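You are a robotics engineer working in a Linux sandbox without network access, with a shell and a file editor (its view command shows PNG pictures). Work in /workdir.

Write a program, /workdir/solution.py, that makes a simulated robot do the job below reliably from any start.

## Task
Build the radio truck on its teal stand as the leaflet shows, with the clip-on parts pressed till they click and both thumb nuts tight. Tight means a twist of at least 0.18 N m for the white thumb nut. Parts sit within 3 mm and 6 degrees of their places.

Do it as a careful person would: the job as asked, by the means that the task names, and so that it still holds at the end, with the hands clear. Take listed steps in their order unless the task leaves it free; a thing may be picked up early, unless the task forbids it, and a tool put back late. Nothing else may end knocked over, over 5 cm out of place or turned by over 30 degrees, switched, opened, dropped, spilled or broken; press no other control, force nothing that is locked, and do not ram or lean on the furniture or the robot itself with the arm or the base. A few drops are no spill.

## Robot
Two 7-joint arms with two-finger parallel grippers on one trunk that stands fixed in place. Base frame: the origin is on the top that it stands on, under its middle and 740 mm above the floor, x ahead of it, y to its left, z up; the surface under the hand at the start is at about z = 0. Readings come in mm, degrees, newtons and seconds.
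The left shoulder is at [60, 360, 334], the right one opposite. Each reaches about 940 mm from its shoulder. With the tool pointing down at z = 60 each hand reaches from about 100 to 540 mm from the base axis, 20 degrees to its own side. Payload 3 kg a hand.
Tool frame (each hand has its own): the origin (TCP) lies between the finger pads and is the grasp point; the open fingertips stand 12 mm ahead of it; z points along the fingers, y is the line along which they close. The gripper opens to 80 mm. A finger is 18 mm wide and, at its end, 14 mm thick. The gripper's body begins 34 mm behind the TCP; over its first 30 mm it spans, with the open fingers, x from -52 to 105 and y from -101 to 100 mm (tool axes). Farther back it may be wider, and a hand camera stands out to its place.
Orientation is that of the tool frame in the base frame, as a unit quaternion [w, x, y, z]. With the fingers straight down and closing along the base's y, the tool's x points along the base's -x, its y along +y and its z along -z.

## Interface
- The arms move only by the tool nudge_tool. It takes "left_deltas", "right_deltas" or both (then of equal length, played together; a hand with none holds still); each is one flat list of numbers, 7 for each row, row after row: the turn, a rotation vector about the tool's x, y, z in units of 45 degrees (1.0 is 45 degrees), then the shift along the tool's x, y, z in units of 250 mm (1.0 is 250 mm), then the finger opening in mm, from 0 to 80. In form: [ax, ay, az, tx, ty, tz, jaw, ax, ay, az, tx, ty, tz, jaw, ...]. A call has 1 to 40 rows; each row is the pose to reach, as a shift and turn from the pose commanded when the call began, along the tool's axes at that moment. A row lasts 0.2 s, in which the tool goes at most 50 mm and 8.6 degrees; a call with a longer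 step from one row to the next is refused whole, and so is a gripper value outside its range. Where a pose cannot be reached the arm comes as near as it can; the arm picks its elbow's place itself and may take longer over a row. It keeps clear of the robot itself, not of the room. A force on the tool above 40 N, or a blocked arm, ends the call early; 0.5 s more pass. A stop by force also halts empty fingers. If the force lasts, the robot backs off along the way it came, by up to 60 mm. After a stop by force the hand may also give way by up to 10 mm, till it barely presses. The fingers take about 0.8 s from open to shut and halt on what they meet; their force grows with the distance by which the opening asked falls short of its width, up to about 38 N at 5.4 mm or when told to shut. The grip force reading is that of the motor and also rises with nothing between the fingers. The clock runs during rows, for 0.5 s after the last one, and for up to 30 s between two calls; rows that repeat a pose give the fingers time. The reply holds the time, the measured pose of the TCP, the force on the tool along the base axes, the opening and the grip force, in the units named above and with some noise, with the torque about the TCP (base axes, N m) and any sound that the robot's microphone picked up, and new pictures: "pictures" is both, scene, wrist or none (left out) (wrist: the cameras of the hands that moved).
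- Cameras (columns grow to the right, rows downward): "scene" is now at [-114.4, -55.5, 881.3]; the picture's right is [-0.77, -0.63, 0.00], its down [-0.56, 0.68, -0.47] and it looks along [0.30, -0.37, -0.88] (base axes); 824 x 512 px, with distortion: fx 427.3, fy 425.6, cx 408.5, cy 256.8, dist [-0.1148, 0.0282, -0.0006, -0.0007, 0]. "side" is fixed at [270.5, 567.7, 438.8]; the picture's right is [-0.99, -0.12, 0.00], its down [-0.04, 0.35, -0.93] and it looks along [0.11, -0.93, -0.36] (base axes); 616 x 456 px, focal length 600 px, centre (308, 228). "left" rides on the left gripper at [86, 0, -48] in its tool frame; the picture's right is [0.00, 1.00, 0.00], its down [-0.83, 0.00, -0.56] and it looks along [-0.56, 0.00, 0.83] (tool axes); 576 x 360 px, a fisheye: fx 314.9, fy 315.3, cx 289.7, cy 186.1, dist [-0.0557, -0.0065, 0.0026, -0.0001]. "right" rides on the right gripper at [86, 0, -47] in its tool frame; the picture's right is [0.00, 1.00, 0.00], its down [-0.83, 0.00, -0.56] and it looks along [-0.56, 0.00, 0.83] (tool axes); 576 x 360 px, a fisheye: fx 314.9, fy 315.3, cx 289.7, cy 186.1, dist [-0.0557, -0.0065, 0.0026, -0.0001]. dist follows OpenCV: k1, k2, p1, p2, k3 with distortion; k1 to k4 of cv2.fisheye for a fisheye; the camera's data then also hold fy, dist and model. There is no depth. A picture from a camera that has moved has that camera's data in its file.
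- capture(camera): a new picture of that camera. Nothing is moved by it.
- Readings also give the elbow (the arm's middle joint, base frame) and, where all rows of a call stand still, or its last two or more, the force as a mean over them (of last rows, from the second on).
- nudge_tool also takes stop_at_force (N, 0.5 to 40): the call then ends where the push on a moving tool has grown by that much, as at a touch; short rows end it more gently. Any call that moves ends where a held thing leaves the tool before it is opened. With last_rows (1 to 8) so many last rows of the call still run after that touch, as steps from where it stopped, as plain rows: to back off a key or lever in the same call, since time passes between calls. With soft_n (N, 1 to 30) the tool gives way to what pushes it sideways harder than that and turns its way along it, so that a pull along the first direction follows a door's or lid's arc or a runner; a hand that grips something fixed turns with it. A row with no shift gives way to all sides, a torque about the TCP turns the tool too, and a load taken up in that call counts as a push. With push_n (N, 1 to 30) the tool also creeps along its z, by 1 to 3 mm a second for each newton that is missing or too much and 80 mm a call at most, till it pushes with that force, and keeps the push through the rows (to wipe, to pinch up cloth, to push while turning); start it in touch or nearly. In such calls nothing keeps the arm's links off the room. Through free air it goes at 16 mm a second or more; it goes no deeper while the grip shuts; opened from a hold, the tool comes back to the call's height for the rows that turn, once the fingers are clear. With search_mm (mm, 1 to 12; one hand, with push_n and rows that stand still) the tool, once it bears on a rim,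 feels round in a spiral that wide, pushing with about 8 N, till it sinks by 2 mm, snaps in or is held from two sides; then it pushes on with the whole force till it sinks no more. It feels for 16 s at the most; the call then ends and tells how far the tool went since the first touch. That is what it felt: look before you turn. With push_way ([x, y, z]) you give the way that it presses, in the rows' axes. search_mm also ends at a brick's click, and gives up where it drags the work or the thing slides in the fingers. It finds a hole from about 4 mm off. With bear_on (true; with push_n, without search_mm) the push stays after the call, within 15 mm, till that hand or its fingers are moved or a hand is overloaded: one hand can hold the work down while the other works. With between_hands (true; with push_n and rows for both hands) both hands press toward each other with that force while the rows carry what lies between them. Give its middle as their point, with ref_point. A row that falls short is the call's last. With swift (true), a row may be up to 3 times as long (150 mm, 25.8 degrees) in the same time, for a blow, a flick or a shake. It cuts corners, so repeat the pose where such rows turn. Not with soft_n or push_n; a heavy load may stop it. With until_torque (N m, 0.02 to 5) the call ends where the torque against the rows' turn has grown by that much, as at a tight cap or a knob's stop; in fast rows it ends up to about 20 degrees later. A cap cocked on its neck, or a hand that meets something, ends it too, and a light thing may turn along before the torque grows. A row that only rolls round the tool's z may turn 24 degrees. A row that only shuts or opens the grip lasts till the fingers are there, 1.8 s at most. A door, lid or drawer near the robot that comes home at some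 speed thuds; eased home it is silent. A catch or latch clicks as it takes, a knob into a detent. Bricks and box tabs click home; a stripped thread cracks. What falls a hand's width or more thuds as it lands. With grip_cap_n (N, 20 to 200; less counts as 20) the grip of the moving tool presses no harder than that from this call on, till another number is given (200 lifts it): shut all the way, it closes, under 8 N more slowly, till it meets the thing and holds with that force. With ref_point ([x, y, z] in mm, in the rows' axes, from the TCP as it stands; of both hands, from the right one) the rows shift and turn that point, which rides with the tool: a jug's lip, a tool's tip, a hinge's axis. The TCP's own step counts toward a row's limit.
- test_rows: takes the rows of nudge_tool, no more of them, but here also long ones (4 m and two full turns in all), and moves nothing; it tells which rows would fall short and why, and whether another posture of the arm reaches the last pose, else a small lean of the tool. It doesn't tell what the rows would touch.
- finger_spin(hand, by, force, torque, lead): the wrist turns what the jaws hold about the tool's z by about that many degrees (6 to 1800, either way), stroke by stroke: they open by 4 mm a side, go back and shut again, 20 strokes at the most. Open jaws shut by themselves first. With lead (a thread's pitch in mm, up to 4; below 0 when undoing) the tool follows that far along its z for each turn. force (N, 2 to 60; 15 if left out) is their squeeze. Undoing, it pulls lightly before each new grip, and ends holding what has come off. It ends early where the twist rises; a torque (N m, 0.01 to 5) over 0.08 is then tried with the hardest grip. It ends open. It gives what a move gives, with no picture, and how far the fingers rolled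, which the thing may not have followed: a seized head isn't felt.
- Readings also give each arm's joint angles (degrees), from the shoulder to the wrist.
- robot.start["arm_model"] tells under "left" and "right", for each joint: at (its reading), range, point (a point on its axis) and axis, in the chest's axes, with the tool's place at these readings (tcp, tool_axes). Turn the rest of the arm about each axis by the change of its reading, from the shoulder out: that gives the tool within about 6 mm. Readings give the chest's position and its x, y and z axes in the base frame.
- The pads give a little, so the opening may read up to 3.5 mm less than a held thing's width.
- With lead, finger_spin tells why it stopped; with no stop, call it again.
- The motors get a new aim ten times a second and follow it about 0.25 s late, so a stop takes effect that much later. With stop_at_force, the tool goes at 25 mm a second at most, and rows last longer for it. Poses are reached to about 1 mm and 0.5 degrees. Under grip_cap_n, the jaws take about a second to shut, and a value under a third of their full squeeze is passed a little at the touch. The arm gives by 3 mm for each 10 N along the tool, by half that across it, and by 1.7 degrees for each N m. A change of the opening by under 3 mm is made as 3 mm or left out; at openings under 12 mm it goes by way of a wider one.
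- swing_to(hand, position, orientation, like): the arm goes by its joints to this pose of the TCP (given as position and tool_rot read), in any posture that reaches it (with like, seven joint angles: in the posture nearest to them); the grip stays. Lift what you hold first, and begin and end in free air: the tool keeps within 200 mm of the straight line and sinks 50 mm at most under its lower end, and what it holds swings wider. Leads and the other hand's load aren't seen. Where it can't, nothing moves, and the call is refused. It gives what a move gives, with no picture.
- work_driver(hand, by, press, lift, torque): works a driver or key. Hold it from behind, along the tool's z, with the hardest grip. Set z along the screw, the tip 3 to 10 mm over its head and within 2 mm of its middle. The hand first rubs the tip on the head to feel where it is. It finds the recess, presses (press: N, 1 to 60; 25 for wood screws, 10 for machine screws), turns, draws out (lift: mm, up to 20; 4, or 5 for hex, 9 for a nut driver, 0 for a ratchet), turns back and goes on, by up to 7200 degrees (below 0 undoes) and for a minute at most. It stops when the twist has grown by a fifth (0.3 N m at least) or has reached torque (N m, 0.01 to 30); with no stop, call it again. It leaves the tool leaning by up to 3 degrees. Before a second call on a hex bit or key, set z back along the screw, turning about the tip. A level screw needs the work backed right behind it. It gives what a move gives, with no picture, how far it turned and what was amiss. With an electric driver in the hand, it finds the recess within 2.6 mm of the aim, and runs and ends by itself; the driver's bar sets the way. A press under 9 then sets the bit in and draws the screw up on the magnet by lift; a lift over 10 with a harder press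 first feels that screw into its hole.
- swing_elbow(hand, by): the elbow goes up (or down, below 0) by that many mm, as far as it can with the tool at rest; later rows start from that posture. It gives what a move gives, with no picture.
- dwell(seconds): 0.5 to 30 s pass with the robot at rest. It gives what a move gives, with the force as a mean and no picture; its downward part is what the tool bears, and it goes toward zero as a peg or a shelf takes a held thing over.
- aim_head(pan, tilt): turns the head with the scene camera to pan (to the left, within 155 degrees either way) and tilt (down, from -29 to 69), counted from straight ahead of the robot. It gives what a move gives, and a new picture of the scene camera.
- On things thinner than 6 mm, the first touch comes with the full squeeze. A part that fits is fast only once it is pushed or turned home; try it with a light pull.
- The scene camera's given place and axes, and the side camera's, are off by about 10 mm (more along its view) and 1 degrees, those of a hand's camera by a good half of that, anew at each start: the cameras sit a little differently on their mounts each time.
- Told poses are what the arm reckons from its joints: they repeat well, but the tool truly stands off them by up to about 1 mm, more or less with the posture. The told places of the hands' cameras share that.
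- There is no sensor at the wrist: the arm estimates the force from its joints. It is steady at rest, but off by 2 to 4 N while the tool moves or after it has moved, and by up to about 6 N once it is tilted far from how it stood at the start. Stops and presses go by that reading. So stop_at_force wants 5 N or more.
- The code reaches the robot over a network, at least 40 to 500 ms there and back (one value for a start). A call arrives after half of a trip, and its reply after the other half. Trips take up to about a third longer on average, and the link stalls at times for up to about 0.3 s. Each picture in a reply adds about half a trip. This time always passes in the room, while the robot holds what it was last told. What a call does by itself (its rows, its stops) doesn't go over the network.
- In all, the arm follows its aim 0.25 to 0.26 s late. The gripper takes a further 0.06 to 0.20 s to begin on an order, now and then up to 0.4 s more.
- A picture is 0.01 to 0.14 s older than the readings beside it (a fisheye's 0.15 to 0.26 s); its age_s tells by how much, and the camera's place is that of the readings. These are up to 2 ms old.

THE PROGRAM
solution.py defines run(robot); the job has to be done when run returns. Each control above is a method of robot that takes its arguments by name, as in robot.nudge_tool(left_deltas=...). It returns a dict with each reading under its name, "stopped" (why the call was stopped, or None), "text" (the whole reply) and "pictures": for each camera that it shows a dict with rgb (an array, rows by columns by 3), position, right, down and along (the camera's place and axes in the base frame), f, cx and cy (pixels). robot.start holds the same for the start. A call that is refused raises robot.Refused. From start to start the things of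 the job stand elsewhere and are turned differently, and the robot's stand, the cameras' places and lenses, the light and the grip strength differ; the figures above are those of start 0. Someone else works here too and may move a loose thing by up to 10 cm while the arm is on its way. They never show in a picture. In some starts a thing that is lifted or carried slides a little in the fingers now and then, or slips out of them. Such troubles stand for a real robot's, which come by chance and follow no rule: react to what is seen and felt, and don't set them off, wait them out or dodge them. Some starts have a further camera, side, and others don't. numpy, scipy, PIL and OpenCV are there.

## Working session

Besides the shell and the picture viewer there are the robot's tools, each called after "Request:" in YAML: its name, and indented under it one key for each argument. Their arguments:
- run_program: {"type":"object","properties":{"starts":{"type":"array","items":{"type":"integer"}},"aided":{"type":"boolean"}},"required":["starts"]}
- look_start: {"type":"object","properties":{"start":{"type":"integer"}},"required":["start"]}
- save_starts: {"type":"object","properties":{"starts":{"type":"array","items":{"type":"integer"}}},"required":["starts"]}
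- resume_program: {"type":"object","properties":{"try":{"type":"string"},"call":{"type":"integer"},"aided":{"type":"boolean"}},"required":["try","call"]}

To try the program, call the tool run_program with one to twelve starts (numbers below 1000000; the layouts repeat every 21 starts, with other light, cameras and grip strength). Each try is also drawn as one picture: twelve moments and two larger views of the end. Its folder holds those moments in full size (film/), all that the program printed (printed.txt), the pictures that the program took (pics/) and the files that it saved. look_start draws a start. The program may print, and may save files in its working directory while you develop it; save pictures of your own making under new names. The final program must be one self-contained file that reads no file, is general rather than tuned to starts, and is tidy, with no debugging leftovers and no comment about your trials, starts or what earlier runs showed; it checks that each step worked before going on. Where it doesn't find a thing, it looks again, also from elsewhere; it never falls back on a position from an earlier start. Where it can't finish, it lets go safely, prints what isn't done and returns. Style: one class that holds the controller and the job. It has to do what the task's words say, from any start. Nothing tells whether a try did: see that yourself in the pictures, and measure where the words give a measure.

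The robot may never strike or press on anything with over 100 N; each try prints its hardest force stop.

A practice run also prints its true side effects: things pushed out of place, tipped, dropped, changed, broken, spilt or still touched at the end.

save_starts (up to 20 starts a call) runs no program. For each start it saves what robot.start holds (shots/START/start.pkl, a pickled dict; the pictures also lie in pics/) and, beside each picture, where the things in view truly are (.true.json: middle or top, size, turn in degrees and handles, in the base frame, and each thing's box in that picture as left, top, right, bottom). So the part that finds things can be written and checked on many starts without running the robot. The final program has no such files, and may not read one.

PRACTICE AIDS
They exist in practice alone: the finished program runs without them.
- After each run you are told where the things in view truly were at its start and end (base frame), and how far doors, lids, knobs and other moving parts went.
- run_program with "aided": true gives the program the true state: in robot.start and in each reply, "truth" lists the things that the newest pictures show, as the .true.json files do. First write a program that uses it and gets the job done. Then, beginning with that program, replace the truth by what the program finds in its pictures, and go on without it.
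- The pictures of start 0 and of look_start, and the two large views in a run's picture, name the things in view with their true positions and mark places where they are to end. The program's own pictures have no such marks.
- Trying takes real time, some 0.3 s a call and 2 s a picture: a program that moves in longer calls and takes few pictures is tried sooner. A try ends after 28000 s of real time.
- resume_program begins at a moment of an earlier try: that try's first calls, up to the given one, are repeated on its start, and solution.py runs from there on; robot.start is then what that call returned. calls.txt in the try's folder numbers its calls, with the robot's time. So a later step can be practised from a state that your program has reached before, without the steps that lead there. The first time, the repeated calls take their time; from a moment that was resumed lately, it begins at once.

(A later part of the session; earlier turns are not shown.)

```bash
cd /workdir && cat src/75_seat.py src/60_plan.py
```

```text
    # ------------------------------------------------------------ pressing

    def plan_touch(self, arm, place, presses, neighbour=PARK, shunned=None):
        """How the arm best rests its fingertips on one of the points given in the place's frame, or None.

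        If a point is shunned, the hand leaves room round it for the other one."""
        frames, openings = touch_frames(presses)
        frames = place @ frames
        relief = make_relief(self.things(), self.fixtures, frames[:, :2, 3])
        costs = room_costs(relief, shift(z=3) @ frames, openings, TOUCHING)[0]
        if shunned is not None:
            points = PALM @ frames[:, :3, :3].transpose(0, 2, 1) + frames[:, None, :3, 3]
            wrists = frames[:, :3, 3] - 207 * frames[:, :3, 2]
            costs += (np.maximum(0, 90 - norm(points[..., :2] - shunned[:2], axis=2).min(1))
                      + np.maximum(0, 175 - norm(wrists[:, :2] - shunned[:2], axis=1)) / 3) / 30
        plan = self.approach(arm, frames, costs, neighbour=neighbour)
        if plan:
            plan.arm, plan.frame, plan.opening = arm, inv(place) @ plan.goal, openings[plan.index]
        return plan

    def far_post(self, part):
        return (-90 * np.sign(part.seat[0, 3]), 0, 65.2), 3, 0

    def plan_steadying(self, part, arm, posture):
        """How the other hand holds the far end of the chassis down while the arm stands in this posture."""
        return self.plan_touch(self.other(arm), part.carrier.frame, [self.far_post(part)], posture)

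    def reach_down(self, plan, goal):
        """Brings the hovering hand's fingertips just over the spot that they are to press."""
        self.set_jaw(plan.arm, plan.opening)
        return (self.glide(plan.arm, shift(z=12) @ goal) and self.glide(plan.arm, shift(z=2) @ goal, rest=2, stop_at_force=12)
                or self.shun(plan.arm, plan))

    def steady(self, part, arm):
        """Rests the other hand on the far post if pressing the part would tip the chassis.

        Gives the (arm, frame) pairs that are to push along with the arm, or None if the other hand can't get there."""
        if part.kind not in OUTBOARD:
            return []
        plan = self.plan_steadying(part, arm, self.joints(arm))
        self.note("steady", plan and plan.cost)
        if plan and self.hover_beside(plan.arm, plan) and self.reach_down(plan, plan.goal):
            return [(plan.arm, plan.goal)]
        return None

    def push(self, hands, force):
        """Pushes each (arm, frame) down with about that force, and eases off."""
        shares = np.r_[np.linspace(0.15, 1, 7), 1, 1]
        self.play([(arm, [shift(*share * give(goal, force)) @ goal for share in shares]) for arm, goal in hands],
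                  stop_at_force=min(force + 8, 39))
        self.note("pushed", *[x for arm, goal in hands for x in (self.tool(arm)[:3, 3] - goal[:3, 3], self.force(arm)[2])])
        self.play([(arm, list(between(arm.aim, shift(z=0.5) @ goal, (0.3, 0.6, 1, 1)))) for arm, goal in hands])

    def peck(self, arm, goal, helpers):
        """Lifts the held part off the studs and winds it lightly down toward the goal. Gives how far above that it bears."""
        shares = np.r_[np.arange(1, 15) / 14, 1, 1]
        heights = np.r_[7, 7, 7, 7, 4.7 - 4.5 * shares]
        circles = np.r_[np.zeros(4), 0.8 * (1 - shares ** 2) * np.exp(16j * shares)]
        frames = [shift(step.real, step.imag, height) @ goal for step, height in zip(circles, heights)]
        frames[:2] = [shift(z=goal[2, 3] + 7 - arm.aim[2, 3]) @ arm.aim] * 2
        along = [(helper, [shift(z=0.35 * (min(height, 5) - 3)) @ rest for height in heights]) for helper, rest in helpers]
        self.play([(arm, frames)] + along, stop_at_force=22)
        return self.tool(arm)[2, 3] - goal[2, 3]

    def clip(self, part, arm, goal, again):
        """Feels for the studs with the held part till it sinks onto them, and presses it on. Tells whether it was pressed.

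        The first time, the expected height of the studs is trusted; again, only what is felt."""
        clicks, helpers, top = self.clicks(), self.steady(part, arm), -np.inf if again else STUD
        if helpers is not None or part.kind not in OVERHANGING:
            heights = []
            for place in peck_places():
                height = self.peck(arm, shift(*place) @ goal, helpers or [])
                top = max(top, height)
                heights.append(height)
                if height < top - 1.4 or self.clicks() > clicks:
                    break
            self.note("pecks", heights, "at", place @ goal[:3, :3], (self.tool(arm)[:3, 3] - goal[:3, 3]) * [1, 1, 0] @ goal[:3, :3])
        if helpers is not None:
            self.push([(arm, shift(*self.tool(arm)[:3, 3] - goal[:3, 3]) @ goal)] + helpers, 30 if again else 24)
        self.park(self.other(arm))
        part.home = self.clicks() > clicks
        return helpers is not None

    def plan_thumbing(self, part):
        plans = []
        for arm in self.arms:
            post = apply(part.carrier.frame, self.far_post(part)[0]) if part.kind in OUTBOARD else None
            plan = self.plan_touch(arm, part.frame, PRESSES[part.kind], shunned=post)
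            if plan and post is not None:
                helper = self.plan_steadying(part, arm, plan.posture)
                plan.cost += helper.cost if helper else np.inf
            plans += [plan] if plan and np.isfinite(plan.cost) else []
        return min(plans, key=lambda plan: plan.cost, default=None)

    def thumb(self, part):
        """Presses a part that rests on its seat home with the fingertips; if it does not click, it is to be taken off again."""
        plan, clicks = self.plan_thumbing(part), self.clicks()
        if plan and self.hover(plan.arm, plan):
            self.note("thumb", part.kind, plan.arm.name, plan.cost, untwist(plan.frame @ inv(DOWN)), plan.opening)
            goal = self.locate(part, [self.look(plan.arm)]) @ plan.frame
            helpers = self.steady(part, plan.arm) if self.reach_down(plan, goal) else None
            for force in (24, 32):
                if helpers is not None and self.clicks() == clicks:
                    self.push([(plan.arm, goal)] + helpers, force)
            self.park(self.other(plan.arm))
            self.retreat(plan.arm)
        part.home = self.clicks() > clicks
        if not part.home:
            part.state = "loose"

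    # ------------------------------------------------------------ seating parts

    def preview(self, part, plan):
        """Pictures of the seat taken with the empty hand from where it will bring the part, which would hide it."""
        arm, views = plan.arm, []
        if part.kind in HIDING and self.hover(arm, plan.place):
            arm.jaw = plan.width + 2 * plan.slack
            for height in (60, 30, 15):
                self.glide(arm, shift(z=height + ENTRIES.get(part.kind, 4)) @ plan.place.goal)
                views.append(self.look(arm))
        return views

    def align(self, arm, heights, views):
        """Brings the held part down over its seat in stages, looking at both. Gives the seat as it was seen, or None."""
        part = arm.load
        for height in heights:
            view = self.look(arm)
            if not self.check_grip(arm, view):
                return None
            view.blockers.append((part.shape, view.tool @ inv(part.grip)))
            views.append(view)
            seat = self.locate(part, views)
            if not self.glide(arm, shift(z=height) @ seat @ part.grip, rest=2, **{"stop_at_force": 10} if height < 20 else {}):
                return None
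        return seat

    def lower(self, arm, seat, height):
        """Lets the held part down to this height over its seat, circling where it catches. Tells whether it got there."""
        part = arm.load
        for stage in dict.fromkeys((max(height, ENTRIES.get(part.kind, 4) - 6), height)):
            goal = shift(z=stage) @ seat @ part.grip
            for radius in (1.5, 2.8, 0):
                self.glide(arm, goal, pace=3, rest=2, stop_at_force=6)
                caught = self.tool(arm)[2, 3] - goal[2, 3]
                self.note("lower", stage, caught, self.force(arm))
                if caught < 1.5:
                    break
                if not radius:
                    return False
                self.play([(arm, [shift(z=caught - 1.3) @ step @ goal for step in spiral(radius)])], stop_at_force=15)
            if stage > 3 and self.tipped(part, seat, self.look(arm)):
                return False
        return True

    def tighten(self, arm, part, seat):
        """Spins the nut, which is between the fingers on its thread, down till it is tight."""
        arm.load, part.frame, part.state, turns = None, seat, "fitted", 0
        rise = arm.aim[2, 3] - (seat @ part.grip)[2, 3]
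        for torque in (0.25, 0.25, 0.25, 0.25, 0.2):
            reply = self.call("finger_spin", hand=arm.name, by=720, force=20, torque=torque, lead=PITCH)
            arm.aim, arm.jaw = self.tool(arm), self.state[arm.name + "_gripper_width"]
            turns += reply["fingers rolled"] / 360
            self.note("spin", turns, untwist(inv(seat) @ arm.aim)[:3])
            if reply["stopped"]:
                part.home = "twist" in reply["stopped"]
                break
            centre = apply(seat, part.grip[:3, 3]) + [0, 0, max(0, rise - turns * PITCH)]
            self.glide(arm, shift(*centre - arm.aim[:3, 3]) @ arm.aim, rest=2)
        self.set_jaw(arm, part.width + 14)
        self.retreat(arm)

    def retighten(self, part):
        """Takes hold of a nut that is on its post but not yet tight, and spins it on."""
        plan = self.plan_fitting(part)
        if plan and self.hover(plan.arm, plan.place):
            seat, part.grip = self.locate(part, [self.look(plan.arm)]), inv(part.frame) @ plan.place.goal
            self.set_jaw(plan.arm, plan.width + 14)
            if self.glide(plan.arm, shift(z=1.5) @ seat @ part.grip, rest=2, stop_at_force=10):
                self.tighten(plan.arm, part, seat)
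                self.inspect(part, plan.arm)

    def deliver(self, part, plan, views):
        """Seats the part that hangs over its place, presses or screws it home if it can, and lets go."""
        arm, entry = plan.arm, ENTRIES.get(part.kind, 4)
        part.grip = part.shape.symmetries[plan.place.index] @ part.grip
        for again in (False, True, True):
            seat = self.align(arm, (entry + 25, entry + 7, entry + 3)[again:], views)
            if seat is None:
                break
            if part.kind in CLIPPED:
                pressed = self.clip(part, arm, seat @ part.grip, again)
                seated = part.home or (part.kind not in OVERHANGING and (again or not pressed))
                if not (pressed or seated):
                    break
            else:
                seated = self.lower(arm, seat, THREAD if part.kind == "nut" else 2 if part.kind in SQUEEZES else 0)
            if seated:
                if part.kind == "nut":
                    self.tighten(arm, part, seat)
                else:
                    self.let_go(arm, plan.slack, "fitted", seat)
                return self.inspect(part, arm)
            self.glide(arm, shift(z=entry + 12) @ seat @ part.grip, pace=6)
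        self.shun(arm, plan.place)
        return self.put_back(plan)

    # ------------------------------------------------------------ planning a move

    def approach(self, arm, frames, costs, load=None, neighbour=PARK, slant=np.zeros(2)):
        """The best way down to one of the tool frames: its index, cost, lowest posture and hovering posture; or None."""
        low, high = self.gauge(arm, None, True, neighbour), self.gauge(arm, load, False, neighbour)
        distances = norm((frames[:, :3, 3] - 207 * frames[:, :3, 2])[:, :2] - arm.chain.points[0, :2], axis=1)
        for failed, frame in self.failures:
            alike = (norm(frames[:, :3, 3] - frame[:3, 3], axis=1) < 25) & ((frames * frame)[:, :3, :3].sum((1, 2)) > 2.8)
            costs = costs + 1.2 * alike * (failed is arm)
        chosen = np.flatnonzero(np.isfinite(costs) & (distances < 850))
        chosen = chosen[np.argsort(costs[chosen] + strain(distances[chosen]))[:24]]
        if len(chosen) == 0:
            return None
        joints, extra = self.postures(arm, frames[chosen], low)
        extra += costs[chosen, None]
        for goal, style in np.argwhere(np.isfinite(extra))[np.argsort(extra[np.isfinite(extra)])[:8]]:
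            way = [shift(*rise * slant, rise) @ frames[chosen[goal]] for rise in range(15, 250, 15)]
            line, miss = follow(arm.chain, joints[goal, style], way)
            fine, (room, robot) = np.cumprod((miss < 0.5) & (np.minimum(*low(line)) > 6)), high(line)
            hovers = np.flatnonzero(fine * (room > 12) * (robot > min(5, robot[0] - 2)) * (np.arange(len(line)) > 2))
            if len(hovers):
                hover = line[hovers[(np.minimum(robot, 25) - np.arange(len(line)))[hovers].argmax()]]
                return Record(index=chosen[goal], goal=frames[chosen[goal]], cost=extra[goal, style], slant=slant,
                              posture=joints[goal, style], hover=hover)
        return None

    def plan(self, part, starts, targets, things, lean=180, arms=None):
        """The cheapest way for an arm to take the part from one of the starts to one of the targets, or None.

        starts and targets are each frames and their costs; at the target the tool leans by at most lean."""
        holds, best = self.holds[part.kind], None
        picks, places = starts[0][:, None] @ holds.frames, targets[0][:, None] @ holds.frames
        extra = np.reshape(targets[1], (-1, 1)) + np.where(-places[..., 2, 2] < np.cos(np.radians(lean)), np.inf, 0)
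        bounds = holds.costs + tilt_costs(picks).min(0) + (tilt_costs(places) + extra).min(0)
        middles = [(frames @ np.r_[part.shape.middle, 1])[:, :2] for frames in (starts[0], targets[0])]
        spans = [np.vstack([each - part.shape.radius, each + part.shape.radius]) for each in middles]
        there = make_relief(things, self.fixtures, spans[1])
        cornered = depths(self.mounts, np.c_[middles[0], np.full(len(starts[0]), 90)]).min(1).max() < 70
        for slant in np.array([(0, 0), (0, 0.8), (0, -0.8), (0.8, 0)])[:4 if cornered else 1]:
            around = make_relief(things, self.fixtures, spans[0], slant)
            for bearing in dict.fromkeys(holds.bearings[np.argsort(bounds)[:np.isfinite(bounds).sum()]]):
                group = np.flatnonzero((holds.bearings == bearing) & np.isfinite(bounds))
                if best and bounds[group].min() + np.min(starts[1]) > best.cost - 0.4:
                    break
                taking, gaps = room_costs(around, picks[:, group], holds.widths[group], TAKING)
                taking += np.reshape(starts[1], (-1, 1))
                possible = np.isfinite(taking.min(0))
                group, taking, gaps = group[possible], taking[:, possible], gaps[:, possible]
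                leaving, slacks = room_costs(there, places[:, group], holds.widths[group], LEAVING)
                leaving += extra[:, group]
                costs = holds.costs[group] + taking.min(0) + leaving.min(0)
                chosen = next((i for i in np.argsort(costs) if np.isfinite(costs[i]) and hold_fits(holds, group[i])), None)
                for arm in arms or self.arms if chosen is not None and not (best and costs[chosen] > best.cost - 0.2) else ():
                    index = group[chosen]
                    load = part.shape, inv(holds.frames[index])
                    pick = self.approach(arm, picks[:, index], taking[:, chosen], load, slant=slant)
                    place = pick and self.approach(arm, places[:, index], leaving[:, chosen], load)
                    if place and not (best and holds.costs[index] + pick.cost + place.cost > best.cost):
                        best = Record(arm=arm, cost=holds.costs[index] + pick.cost + place.cost, pick=pick, place=place,
                                      start=starts[0][pick.index], target=targets[0][place.index],
                                      hold=holds.frames[index], width=holds.widths[index],
                                      gap=gaps[pick.index, chosen], slack=slacks[place.index, chosen])
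            if best:
                break
        return best

    def seat_frame(self, part):
        carrier = part.carrier
        return (carrier.frame if carrier.state == "fitted" else self.seat_frame(carrier)) @ part.seat

    def things_then(self, part):
        """What else will stand about when the part's turn comes."""
        waiting = [each for each in self.parts[:part.step] if each.state != "fitted"]
        return self.things(part, *waiting) + [(each.shape, self.seat_frame(each)) for each in waiting]

    def plan_fitting(self, part, starts=None):
        """The plan that takes the part straight to its seat when its turn comes, from where it lies or from one of the starts."""
        symmetries, seat = part.shape.symmetries, self.seat_frame(part)
        arms = [self.arms[int(seat[1, 3] < self.stand.frame[1, 3])]] if part.kind in OUTBOARD else self.arms
        lean = 2 if part.kind == "nut" else 66 if part.kind in CLIPPED else 26
        return self.plan(part, starts or (part.frame @ symmetries, 0), (seat @ symmetries, 0), self.things_then(part), lean, arms)

    def free_spots(self, part, pose, shunned=None):
        """Frames at which the part could rest in this pose on the best free spots of the table, and their costs."""
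        x, y = self.stand.frame[:2, 3]
        things = self.things(part) + [(each.shape, self.seat_frame(each)) for each in self.parts if each.state != "fitted"]
        spots = np.mgrid[130:x + 170:15, max(self.wall + 80, y - 480):self.border - 30:15].reshape(2, -1).T
        relief = make_relief(things, self.fixtures, spots)
        low, tall = (cv2.distanceTransform((relief.widened[0] < height).astype(np.uint8), cv2.DIST_L2, 3) for height in (2, 44))
        turns = spins("z", 12) @ pose
        points = thinned_points(part.shape.skin, 8) @ turns[:, :3, :3].transpose(0, 2, 1) + turns[:, None, :3, 3]
        cells = (spots[:, None, None] + points[..., :2] - relief.low).astype(int)
        room, high = low[cells[..., 0], cells[..., 1]].min(2), points[..., 2].max() > 44
        costs = np.where(room > 9, 2 * np.maximum(0, 1 - room / (70 if high else 35)) ** 2, np.inf)
        costs += (np.maximum(0, 1 - tall[tuple((spots - relief.low).astype(int).T)] / 125)
                  + norm(spots - part.frame[:2, 3], axis=1) / 1500)[:, None]
        if shunned:
            costs[norm(spots - apply(shunned.frame, shunned.shape.middle)[:2], axis=1) < (140 if high else 80)] = np.inf
        left, right = (strain(norm(spots - arm.chain.points[0, :2], axis=1)) for arm in self.arms)
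        free, chosen = costs.min(1), []
        for strains in [left + right, left, left + right, right] * 3:
            if np.isfinite(free.min()):
                chosen.append((free + 2 * strains).argmin())
                free[norm(spots - spots[chosen[-1]], axis=1) < 60] = np.inf
        pairs = [(spot, yaw) for spot in chosen for yaw in range(12) if costs[spot, yaw] < costs[spot].min() + 1]
        return (np.reshape([shift(*spots[spot]) @ turns[yaw] for spot, yaw in pairs], (-1, 4, 4)),
                np.array([costs[pair] for pair in pairs]))

    def plan_setting(self, part, starts, frames, costs, things):
        """The plan that sets the part down at one of the frames; one that is being turned over may be let go leaning."""
        turned = (starts[0][0] @ part.shape.symmetries)[:, 2, :3] @ frames[0, 2, :3] < 0.8
        leans = [0, -12, 12, -28, 28][:1 if not turned.all() else 5 if part.shape.centre[2] < 10 else 3]
        targets = np.concatenate([frames @ turn("y", lean) for lean in leans])
        targets[:, 2, 3] = -(targets[:, 2, :3] @ part.shape.corners.T).min(1)
        plan = self.plan(part, starts, (targets, np.add.outer(np.abs(leans) / 15, costs).ravel()), things)
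        if plan:
            plan.rest = frames[plan.place.index % len(frames)]
        return plan

    def plan_next(self, part, frames, costs):
        """The plan that would follow if the part rested at the best of the frames: to its seat, or else to stand it up."""
        plan = self.plan_fitting(part, (frames, costs))
        if plan or (frames[0] @ part.shape.symmetries)[:, 2, 2].max() > 0.9:
            return plan
        stands, extra = self.free_spots(part, part.shape.templates[0].pose)
        return len(stands) and self.plan_setting(part, (frames, costs), stands[::2], extra[::2] + 2, self.things_then(part))

    def plan_shift(self, part, shunned=None):
        """A plan that puts the part on a free spot, upright if it can, from where its way is easier; or None.

        Its "after" is the cost of the move that would follow."""
        here, things, found = (part.frame @ part.shape.symmetries, 0), self.things(part), []
        poses = [template.pose for template in part.shape.templates]
        now = max(range(len(poses)), key=lambda index: (here[0][:, 2, :3] @ poses[index][2, :3]).max())
        quarters = [index for index, pose in enumerate(poses) if abs(pose[2, 2]) < 0.3 and poses[now][2, 2] < -0.5]
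        for index in dict.fromkeys([now] * int(part.kind in UNSTEADY and poses[now][2, 2] > -0.5) + [0] + quarters + [now]):
            frames, costs = self.free_spots(part, poses[index], shunned)
            for attempt in range(5):
                if len(frames) == 0:
                    break
                after = self.plan_next(part, frames, costs) if index == now and attempt < 4 else None
                chosen = [after.pick.index] if after else np.arange(len(frames))
                plan = self.plan_setting(part, here, frames[chosen], costs[chosen], things)
                if plan:
                    after = after or self.plan_next(part, plan.rest[None], 0)
                    plan.after = after.cost - costs[chosen][0] * (len(chosen) == 1) if after else 20
                    if after:
                        return plan
                    found.append(plan)
                elif not after:
                    break
                tried = (plan.rest if plan else frames[chosen[0]])[:2, 3]
                rest = norm(frames[:, :2, 3] - tried, axis=1) > 40
                frames, costs = frames[rest], costs[rest]
        return min(found, key=lambda plan: plan.cost, default=None)

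    def blocker(self, part):
        """A loose part that leaves the hand too little room at this one, or None."""
        here = part.frame @ part.shape.symmetries, 0
        tree, gaps = cKDTree(apply(part.frame, part.shape.skin)[:, :2]), []
        others = [each for each in self.parts if each.state == "loose" and each is not part]
        for each in others:
            points = apply(each.frame, each.shape.skin)
            gaps.append((tree.query(points[:, :2])[0] / np.where(points[:, 2] > 42, 130, 45)).min())
        near = [others[index] for index in np.argsort(gaps) if gaps[index] < 1]
        if not self.plan(part, here, (here[0], 0), self.things(part, *near)):
            return None
        return next((each for each in near if self.plan(part, here, (here[0], 0), self.things(part, each))), near[0] if near else None)

    def truck_distance(self, part):
        """How far the part lies from the outline of the finished truck."""
        points = abs(apply(inv(self.stand.frame) @ part.frame, part.shape.skin)[:, :2]) - [128, 54]
        return norm(np.maximum(points, 0), axis=1).min()
```

```bash
cd /workdir && cat src/50_robot.py
```

```text
# ---------------------------------------------------------------- the controller and the job

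PARK = np.array([0.0, -15, 0, 60, 0, 90, 0])
FLOOR = 90
EFFORT = np.array([1, 1, 0.8, 0.7, 0.4, 0.4, 0.25])


class TruckBuilder:
    def __init__(self, robot):
        self.robot, self.state, self.sounds = robot, dict(robot.start), []
        self.dice = np.random.default_rng(0)
        self.kit = make_kit()
        self.mounts, self.screens = make_hull(mount_solids()), make_hull(mount_solids(66))
        self.holds = {kind: make_holds(self.kit[kind], pinches) for kind, pinches in PINCHES.items()}
        self.parts, self.stand, self.failures = [], None, []
        self.set_room(-500, [(480, -1500, 1500)], 2000)
        self.arms = [self.make_arm(name) for name in ("left", "right")]

    def make_arm(self, name):
        chain = make_chain(self.robot.start, name)
        arm = Record(name=name, chain=chain, balls=arm_balls(chain), jaw=80.0, correction=np.eye(4), load=None,
                     top=0, slant=np.zeros(2))
        arm.aim = self.tool(arm)
        arm.camera = inv(arm.aim) @ make_view(self.robot.start["pictures"][name], np.eye(4)).told
        return arm

    # ------------------------------------------------------------ single calls

    def call(self, control, **arguments):
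        """Works a control. Raises InterruptedError if a held part has left the fingers."""
        reply = getattr(self.robot, control)(**arguments)
        self.state.update(reply)
        self.sounds += [line for line in reply["text"].splitlines() if line.startswith("heard")]
        for arm in self.arms:
            if arm.load and min(self.state[arm.name + "_gripper_width"], self.state[arm.name + "_grasp_force"]) < 1.2:
                part, arm.load, arm.aim = arm.load, None, self.tool(arm)
                part.frame, part.state = arm.aim @ inv(part.grip), "lost"
                raise InterruptedError(f"The {part.kind} slipped out of the fingers.")
        return reply

    def clicks(self):
        return sum("snap" in sound or "click" in sound for sound in self.sounds)

    def tool(self, arm):
        frame = shift(*self.state[arm.name + "_position"])
        frame[:3, :3] = Rotation.from_quat(np.roll(self.state[arm.name + "_tool_rot"], -1)).as_matrix()
        return frame

    def joints(self, arm):
        return np.array(self.state[arm.name + "_joint angles"], float)

    def other(self, arm):
        return self.arms[arm is self.arms[0]]

    def play(self, ways, pictures="none", **options):
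        """Plays a list of tool frames for each (arm, frames) pair, all in one call."""
        for arm, frames in ways:
            steps = [untwist(inv(arm.aim) @ frame) for frame in frames]
            options[arm.name + "_deltas"] = [float(v) for step in steps for v in (*step[3:] / 45, *step[:3] / 250, arm.jaw)]
        reply = self.call("nudge_tool", pictures=pictures, **options)
        for arm, frames in ways:
            arm.aim = self.tool(arm) if reply["stopped"] else frames[-1]
        return reply

    def glide(self, arm, goal, pace=40, rest=0, **options):
        """Moves the tool straight to the goal through free air, by at most pace a row. Tells whether it got there."""
        for _ in range(4):
            distance, angle = apart(arm.aim, goal)
            count = int(max(distance / pace, angle / 7.5)) + 1
            frames = list(between(arm.aim, goal, np.arange(1, count + 1) / count)) + [goal] * rest
            if self.play([(arm, frames[:40])], **options)["stopped"] or count <= 40:
                break
        return self.arrived(arm, goal)

    def arrived(self, arm, goal):
        distance, angle = apart(self.tool(arm), goal)
        if distance < 3 and angle < 2:
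            return True
        arm.aim = self.tool(arm)
        return False

    def set_jaw(self, arm, opening):
        arm.jaw = float(np.clip(opening, 0, 80))
        self.play([(arm, [arm.aim] * 2)])
        return self.state[arm.name + "_gripper_width"]

    def look(self, arm):
        picture = self.play([(arm, [arm.aim] * 2)], pictures="wrist")["pictures"][arm.name]
        view = make_view(picture, arm.correction)
        view.tool, view.opening = self.tool(arm), self.state[arm.name + "_gripper_width"]
        view.blockers = [(self.screens, np.eye(4))]
        for each in self.arms:
            solids = hand_solids(self.state[each.name + "_gripper_width"])
            hand = make_hull(solids[:5] if each is arm else solids)
            hand.planes[:, 3] -= 1.5
            view.blockers.append((hand, self.tool(each)))
        return view

    # ------------------------------------------------------------ travel

    def things(self, *without):
        """The (shape, frame) pairs of the stand and of the parts that lie about or are fitted."""
        return [(part.shape, part.frame) for part in self.parts + [self.stand]
                if part and part.state in ("loose", "fitted") and not any(part is each for each in without)]

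    def gauge(self, arm, load=None, low=False, neighbour=None):
        """A function that gives, for postures, the arm's room to the surroundings and to the robot itself.

        load is a (shape, frame in the tool) pair. With low, the hand may come near the table and the parts."""
        balls, other = arm.balls, self.other(arm)
        if load:
            centres, radii = cover(apply(arm.chain.tool @ load[1], load[0].skin))
            balls = Record(link=np.r_[balls.link, np.full(len(radii), 7)], centre=np.vstack([balls.centre, centres]),
                           radius=np.r_[balls.radius, radii])
        fixed = ball_centres(other.chain, other.balls, self.joints(other) if neighbour is None else neighbour)[0]
        outer, inner, far = balls.link >= 2, balls.link <= 2, balls.link >= 5
        high = outer & ((balls.link < 6) | (balls.radius > 45)) if low else outer
        tree = cKDTree(np.vstack([apply(frame, shape.skin[::5]) for shape, frame in self.things()] + [[0, 0, -1000]]))

        def measure(joints):
            centres = ball_centres(arm.chain, balls, joints)
            flat, size = centres.reshape(-1, 3), centres.shape[:2]
            room = np.minimum(depths(self.easel, flat).min(1), flat[:, 1] - self.wall).reshape(size) - balls.radius
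            parts = tree.query(centres[:, high], distance_upper_bound=90)[0]
            ground = np.minimum(parts - 8, centres[:, high, 2] - (20 if low else FLOOR)) - balls.radius[high]
            body = np.minimum((cdist(flat, fixed) - other.balls.radius - 10).min(1).reshape(size),
                              depths(self.mounts, flat).min(1).reshape(size) + np.where(high, 0, 30))
            own = norm(centres[:, far, None] - centres[:, None, inner], axis=3) - balls.radius[inner]
            return (np.minimum(room[:, high].min(1), ground.min(1)),
                    np.minimum((body - balls.radius)[:, outer].min(1), (own.min(2) - balls.radius[far]).min(1)))

        return measure

    def route(self, arm, goal, measure):
        """Postures that lead from the present one to the goal along clear straight lines, or None."""
        start, limits = self.joints(arm), arm.chain.limits
        ends = np.array([start, goal])
        slack, wanted = np.minimum(*measure(ends)) - 3, 18 if arm.load else 10

        def clear(one, other):
            shares = np.linspace(0, 1, int(abs((other - one) * EFFORT).max() / 2) + 3)[:, None]
            line = one + shares * (other - one)
            away = abs((line[:, None] - ends) * EFFORT).max(2)
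            return (np.minimum(*measure(line)) > np.minimum((slack + 0.6 * away).min(1), wanted)).all()

        if clear(start, goal):
            return [goal]
        shares = self.dice.dirichlet([0.5, 0.5, 0.25], 240)
        spread = self.dice.normal(size=(240, 7)) * self.dice.uniform(2, 22, (240, 1)) / np.sqrt(EFFORT)
        nodes = np.clip(shares @ [start, goal, PARK] + spread, limits[:, 0] + 8, limits[:, 1] - 8)
        nodes = np.vstack([ends, nodes[np.minimum(*measure(nodes)) > wanted + 10]])
        costs, checked = cdist(nodes * EFFORT, nodes * EFFORT) + 8, set()
        costs[0, 1] = 0
        for _ in range(400):
            before = dijkstra(costs, indices=0, return_predecessors=True)[1]
            if before[1] < 0:
                break
            path = [1]
            while path[0]:
                path.insert(0, before[path[0]])
            for leg in zip(path, path[1:]):
                if leg not in checked and not clear(*nodes[list(leg)]):
                    costs[leg] = 0
                    break
                checked.add(leg)
            else:
                return list(nodes[path[1:]])
        return None

    def hop(self, arm, posture, roomy):
        """Goes to a near posture: by the joints where there is room, else by rows along the same way."""
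        start, goal = self.joints(arm), tool_of(arm.chain, posture)[0]
        if roomy:
            try:
                self.call("swing_to", hand=arm.name, position=goal[:3, 3].tolist(), like=posture.tolist(),
                          orientation=np.roll(Rotation.from_matrix(goal[:3, :3]).as_quat(), 1).tolist())
                arm.aim = goal
                return self.arrived(arm, goal)
            except self.robot.Refused:
                pass
        frames = tool_of(arm.chain, start + np.linspace(0, 1, 300)[:, None] * (posture - start))
        frames[0] = arm.aim
        sizes = np.cumsum([max(np.divide(apart(*pair), (30, 6))) for pair in zip(frames, frames[1:])])
        chosen = list(frames[1:][np.diff(sizes.astype(int), prepend=0) > 0]) + [goal]
        for first in range(0, len(chosen), 20):
            if self.play([(arm, chosen[first:first + 20])])["stopped"]:
                break
        return self.arrived(arm, goal)

    def retreat(self, arm):
        """Lifts the hand back to the height from which it came down."""
        for most, pace in ((13, 6), (400, 40)):
            climb = min(most, arm.top - arm.aim[2, 3])
            if climb > 2:
                self.glide(arm, shift(*climb * arm.slant, climb) @ arm.aim, pace)

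    def travel(self, arm, posture):
        """Takes the arm, with what it holds, to the posture clear of everything. Tells whether it got there."""
        self.retreat(arm)
        arm.top, arm.slant = 0, np.zeros(2)
        measure = self.gauge(arm, arm.load and (arm.load.shape, inv(arm.load.grip)))
        for _ in range(3):
            way = self.route(arm, posture, measure)
            if way is None:
                return False
            stops = []
            for one, other in zip([self.joints(arm)] + way, way):
                count = int(abs((other - one) * EFFORT).max() / 48) + 1
                stops += [one + (other - one) * (index + 1) / count for index in range(count)]
            for stop in stops:
                line = np.linspace(self.joints(arm), stop, 8)
                if not self.hop(arm, stop, measure(line)[1].min() > 35) or abs(self.joints(arm) - stop).max() > 25:
                    break
            else:
                return True
        return apart(self.tool(arm), tool_of(arm.chain, posture)[0])[0] < 3

    def hover(self, arm, way):
        """Brings the arm, with the other one out of its way, to where a planned way down begins."""
        self.park(self.other(arm))
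        return self.hover_beside(arm, way)

    def hover_beside(self, arm, way):
        if not self.travel(arm, way.hover):
            return self.shun(arm, way)
        arm.top, arm.slant = arm.aim[2, 3], way.slant
        return True

    def shun(self, arm, way):
        """Notes that a way down has failed, so that later plans prefer another."""
        self.failures.append((arm, way.goal))
        return False

    def park(self, arm):
        return abs(self.joints(arm) - PARK).max() < 5 or self.travel(arm, PARK)

    def postures(self, arm, goals, measure, styles=STYLES):
        """For each goal and style a posture, and what it costs (inf if it does not reach the goal freely)."""
        goals = np.reshape(goals, (-1, 4, 4))
        seeds = seed_postures(arm.chain, goals, styles)
        joints, miss = solve(arm.chain, np.repeat(goals, len(styles), 0), seeds, seeds, margin=5)
        room, robot = measure(joints)
        edge = np.minimum(joints - arm.chain.limits[:, 0], arm.chain.limits[:, 1] - joints).min(1)
        costs = (abs(joints[:, 2]) / 100 + (joints[:, 4] / 220) ** 2 + np.maximum(0, 1 - edge / 15) + np.maximum(0, 1 - room / 30)
                 + 1.5 * np.maximum(0, 1 - robot / 60))
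        costs = np.where((miss < 0.5) & (room > 8) & (robot > 12), costs, np.inf)
        return joints.reshape(len(goals), -1, 7), costs.reshape(len(goals), -1)

    def best_postures(self, arm, goals, styles):
        joints, costs = self.postures(arm, goals, self.gauge(arm), styles)
        return joints[np.arange(len(joints)), costs.argmin(1)], costs.min(1)

    # ------------------------------------------------------------ looking round

    def viewpoint(self, arm, target, distance, yaw, tilt):
        """The tool frame at which the hand's camera looks at the target."""
        frame = turn("z", yaw) @ DOWN @ turn("y", tilt)
        return shift(*(target - apply(frame @ arm.camera, [0, 0, distance]))) @ frame

    def find_stand(self):
        """Places the stand roughly by the head's camera, and the wall and the leaflet by the stand."""
        picture = self.state["pictures"]["scene"]
        for pan in (0, -40, 40, -20, None):
            blob = teal_blob(picture["rgb"])
            if len(blob) > 400:
                way, eye = head_ray(picture, blob.mean(0)), np.array(picture["position"])
                place = eye + way * (15 - eye[2]) / way[2]
                self.set_stand(shift(*place[:2]) @ turn("z", -90))
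                return True
            if pan is not None:
                for arm in self.arms:
                    self.park(arm)
                picture = self.call("aim_head", pan=pan, tilt=60)["pictures"]["scene"]
        return False

    def set_stand(self, frame):
        self.stand = Record(kind="stand", shape=self.kit["stand"], frame=frame, state="fitted")
        self.set_room(min(frame[1, 3] - 490, -505), [(frame[0, 3] + 170, -1500, 1500)], frame[1, 3] + 365)

    def set_room(self, wall, feet, border):
        """Sets the y of the wall, the feet of the leaflets and the y from which on the table belongs to other work."""
        backdrop = backdrop_solids(feet, (self.stand.frame[0, 3] if self.stand else 275) + 425)
        self.wall, self.border, self.easel = wall, border, make_hull(backdrop)
        self.fixtures = make_hull(mount_solids() + backdrop + [box(-900, 1500, wall - 900, wall, 0, 390, ""),
                                                               box(150, 1500, border, border + 900, 0, 30, "")])

    def calibrate(self, arm):
        """Finds how the hand's camera sits, and where the stand is, from pictures of the stand taken from all round."""
        self.park(self.other(arm))
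        views, shape = [], self.stand.shape
        for distance in (235, 275, 315):
            target = self.stand.frame[:3, 3] + [0, 0, 15]
            goals = np.array([self.viewpoint(arm, target, distance, yaw, tilt) @ shift(y=self.dice.choice(BOTH) * distance / 4)
                              for yaw in range(0, 360, 30) for tilt in (-5, 12, 30)])
            joints, costs = self.best_postures(arm, goals, STYLES[:3])
            chosen = []
            while len(chosen) < 6 and np.isfinite(costs).any():
                novelty = [min([apart(goal, goals[i])[1] for i in chosen] + [120]) for goal in goals]
                chosen.append(np.argmin(costs - np.array(novelty) / 25))
                costs[chosen[-1]] = np.inf
            for index in sorted(chosen, key=lambda i: joints[i, 6]):
                self.set_jaw(arm, (80, 50, 20)[len(views) % 3])
                if self.travel(arm, joints[index]):
                    views += [view for view in [self.look(arm)] if len(teal_blob(view.rgb)) > 1500]
            if len(views) >= 4:
                arm.correction, frame = find_mount(views, shape)
                self.note("mount", arm.name, untwist(arm.correction), frame[:3, 3], support(views, shape, frame))
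                if support(views, shape, frame)[0] > 0.3:
                    self.set_stand(frame)
                    return views
        return []

    def survey(self, arm, cells, wanted, distance):
        """Takes the pictures that best give each cell of the table its wanted number of views, and counts them off."""
        low, high = cells.min(0), cells.max(0)
        targets = [np.r_[self.dice.uniform(low[:2], high[:2]), 0] for _ in range(70)]
        goals = np.array([self.viewpoint(arm, target, distance, yaw + self.dice.uniform(-30, 30), self.dice.uniform(8, 36))
                          for target in targets for yaw in (0, 90, 180, 270)])
        self.park(self.other(arm))
        joints, costs = self.best_postures(arm, goals, STYLES[:1])
        goals, joints = goals[costs < 1.2], joints[costs < 1.2]
        view, shares = make_view(self.robot.start["pictures"][arm.name], np.eye(4)), []
        for goal in goals:
            view.frame = goal @ arm.camera
            eye, pixels = view.frame[:3, 3], project(view, cells)
            shown = in_picture(view, pixels, 25) & (pixels[:, 1] < 290) & ~hidden(self.screens, np.eye(4), cells, eye)
            shares.append(shown * np.clip(4.2 - 3 * norm(cells - eye, axis=1) / distance, 0, 1))
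        shares, chosen, views = np.reshape(shares, (len(goals), len(cells))), [], []
        while len(goals) and len(chosen) < 14:
            gains = np.minimum(shares, np.maximum(wanted, 0)).sum(1)
            if gains.max() < max(1, 0.012 * len(cells)):
                break
            chosen.append(gains.argmax())
            wanted -= shares[chosen[-1]]
            shares[norm((goals @ arm.camera - goals[chosen[-1]] @ arm.camera)[:, :3, 3], axis=1) < 0.22 * distance] = 0
        while chosen:
            index = min(chosen, key=lambda i: norm((joints[i] - self.joints(arm)) * EFFORT))
            chosen.remove(index)
            if self.travel(arm, joints[index]):
                views.append(self.look(arm))
        return views

    def table_cells(self, low, high):
        cells = np.mgrid[low[0]:high[0]:30, low[1]:high[1]:30, 5:6].reshape(3, -1).T.astype(float)
        free = (depths(self.screens, cells).min(1) > 15) & (depths(self.easel, cells).min(1) > -90)
        return cells[free & (cells[:, 0] > -20) & (cells[:, 1] > self.wall - 70)]

    def look_round(self):
        """Calibrates both hands' cameras and takes pictures of the whole work area."""
        views = []
        for arm in self.arms:
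            views += self.calibrate(arm)
            x, y = self.stand.frame[:2, 3]
            if arm is self.arms[0]:
                cells = self.table_cells((-10, y - 560), (x + 300, y + 430))
                wanted = np.full(len(cells), 2.6)
                near = norm(cells[:, :2] - arm.chain.points[0, :2], axis=1) < 820
                share = wanted * near
                views += self.survey(arm, cells, share, 340)
                wanted = share + wanted * ~near
            else:
                views += self.survey(arm, cells, wanted, 340)
        return views
```

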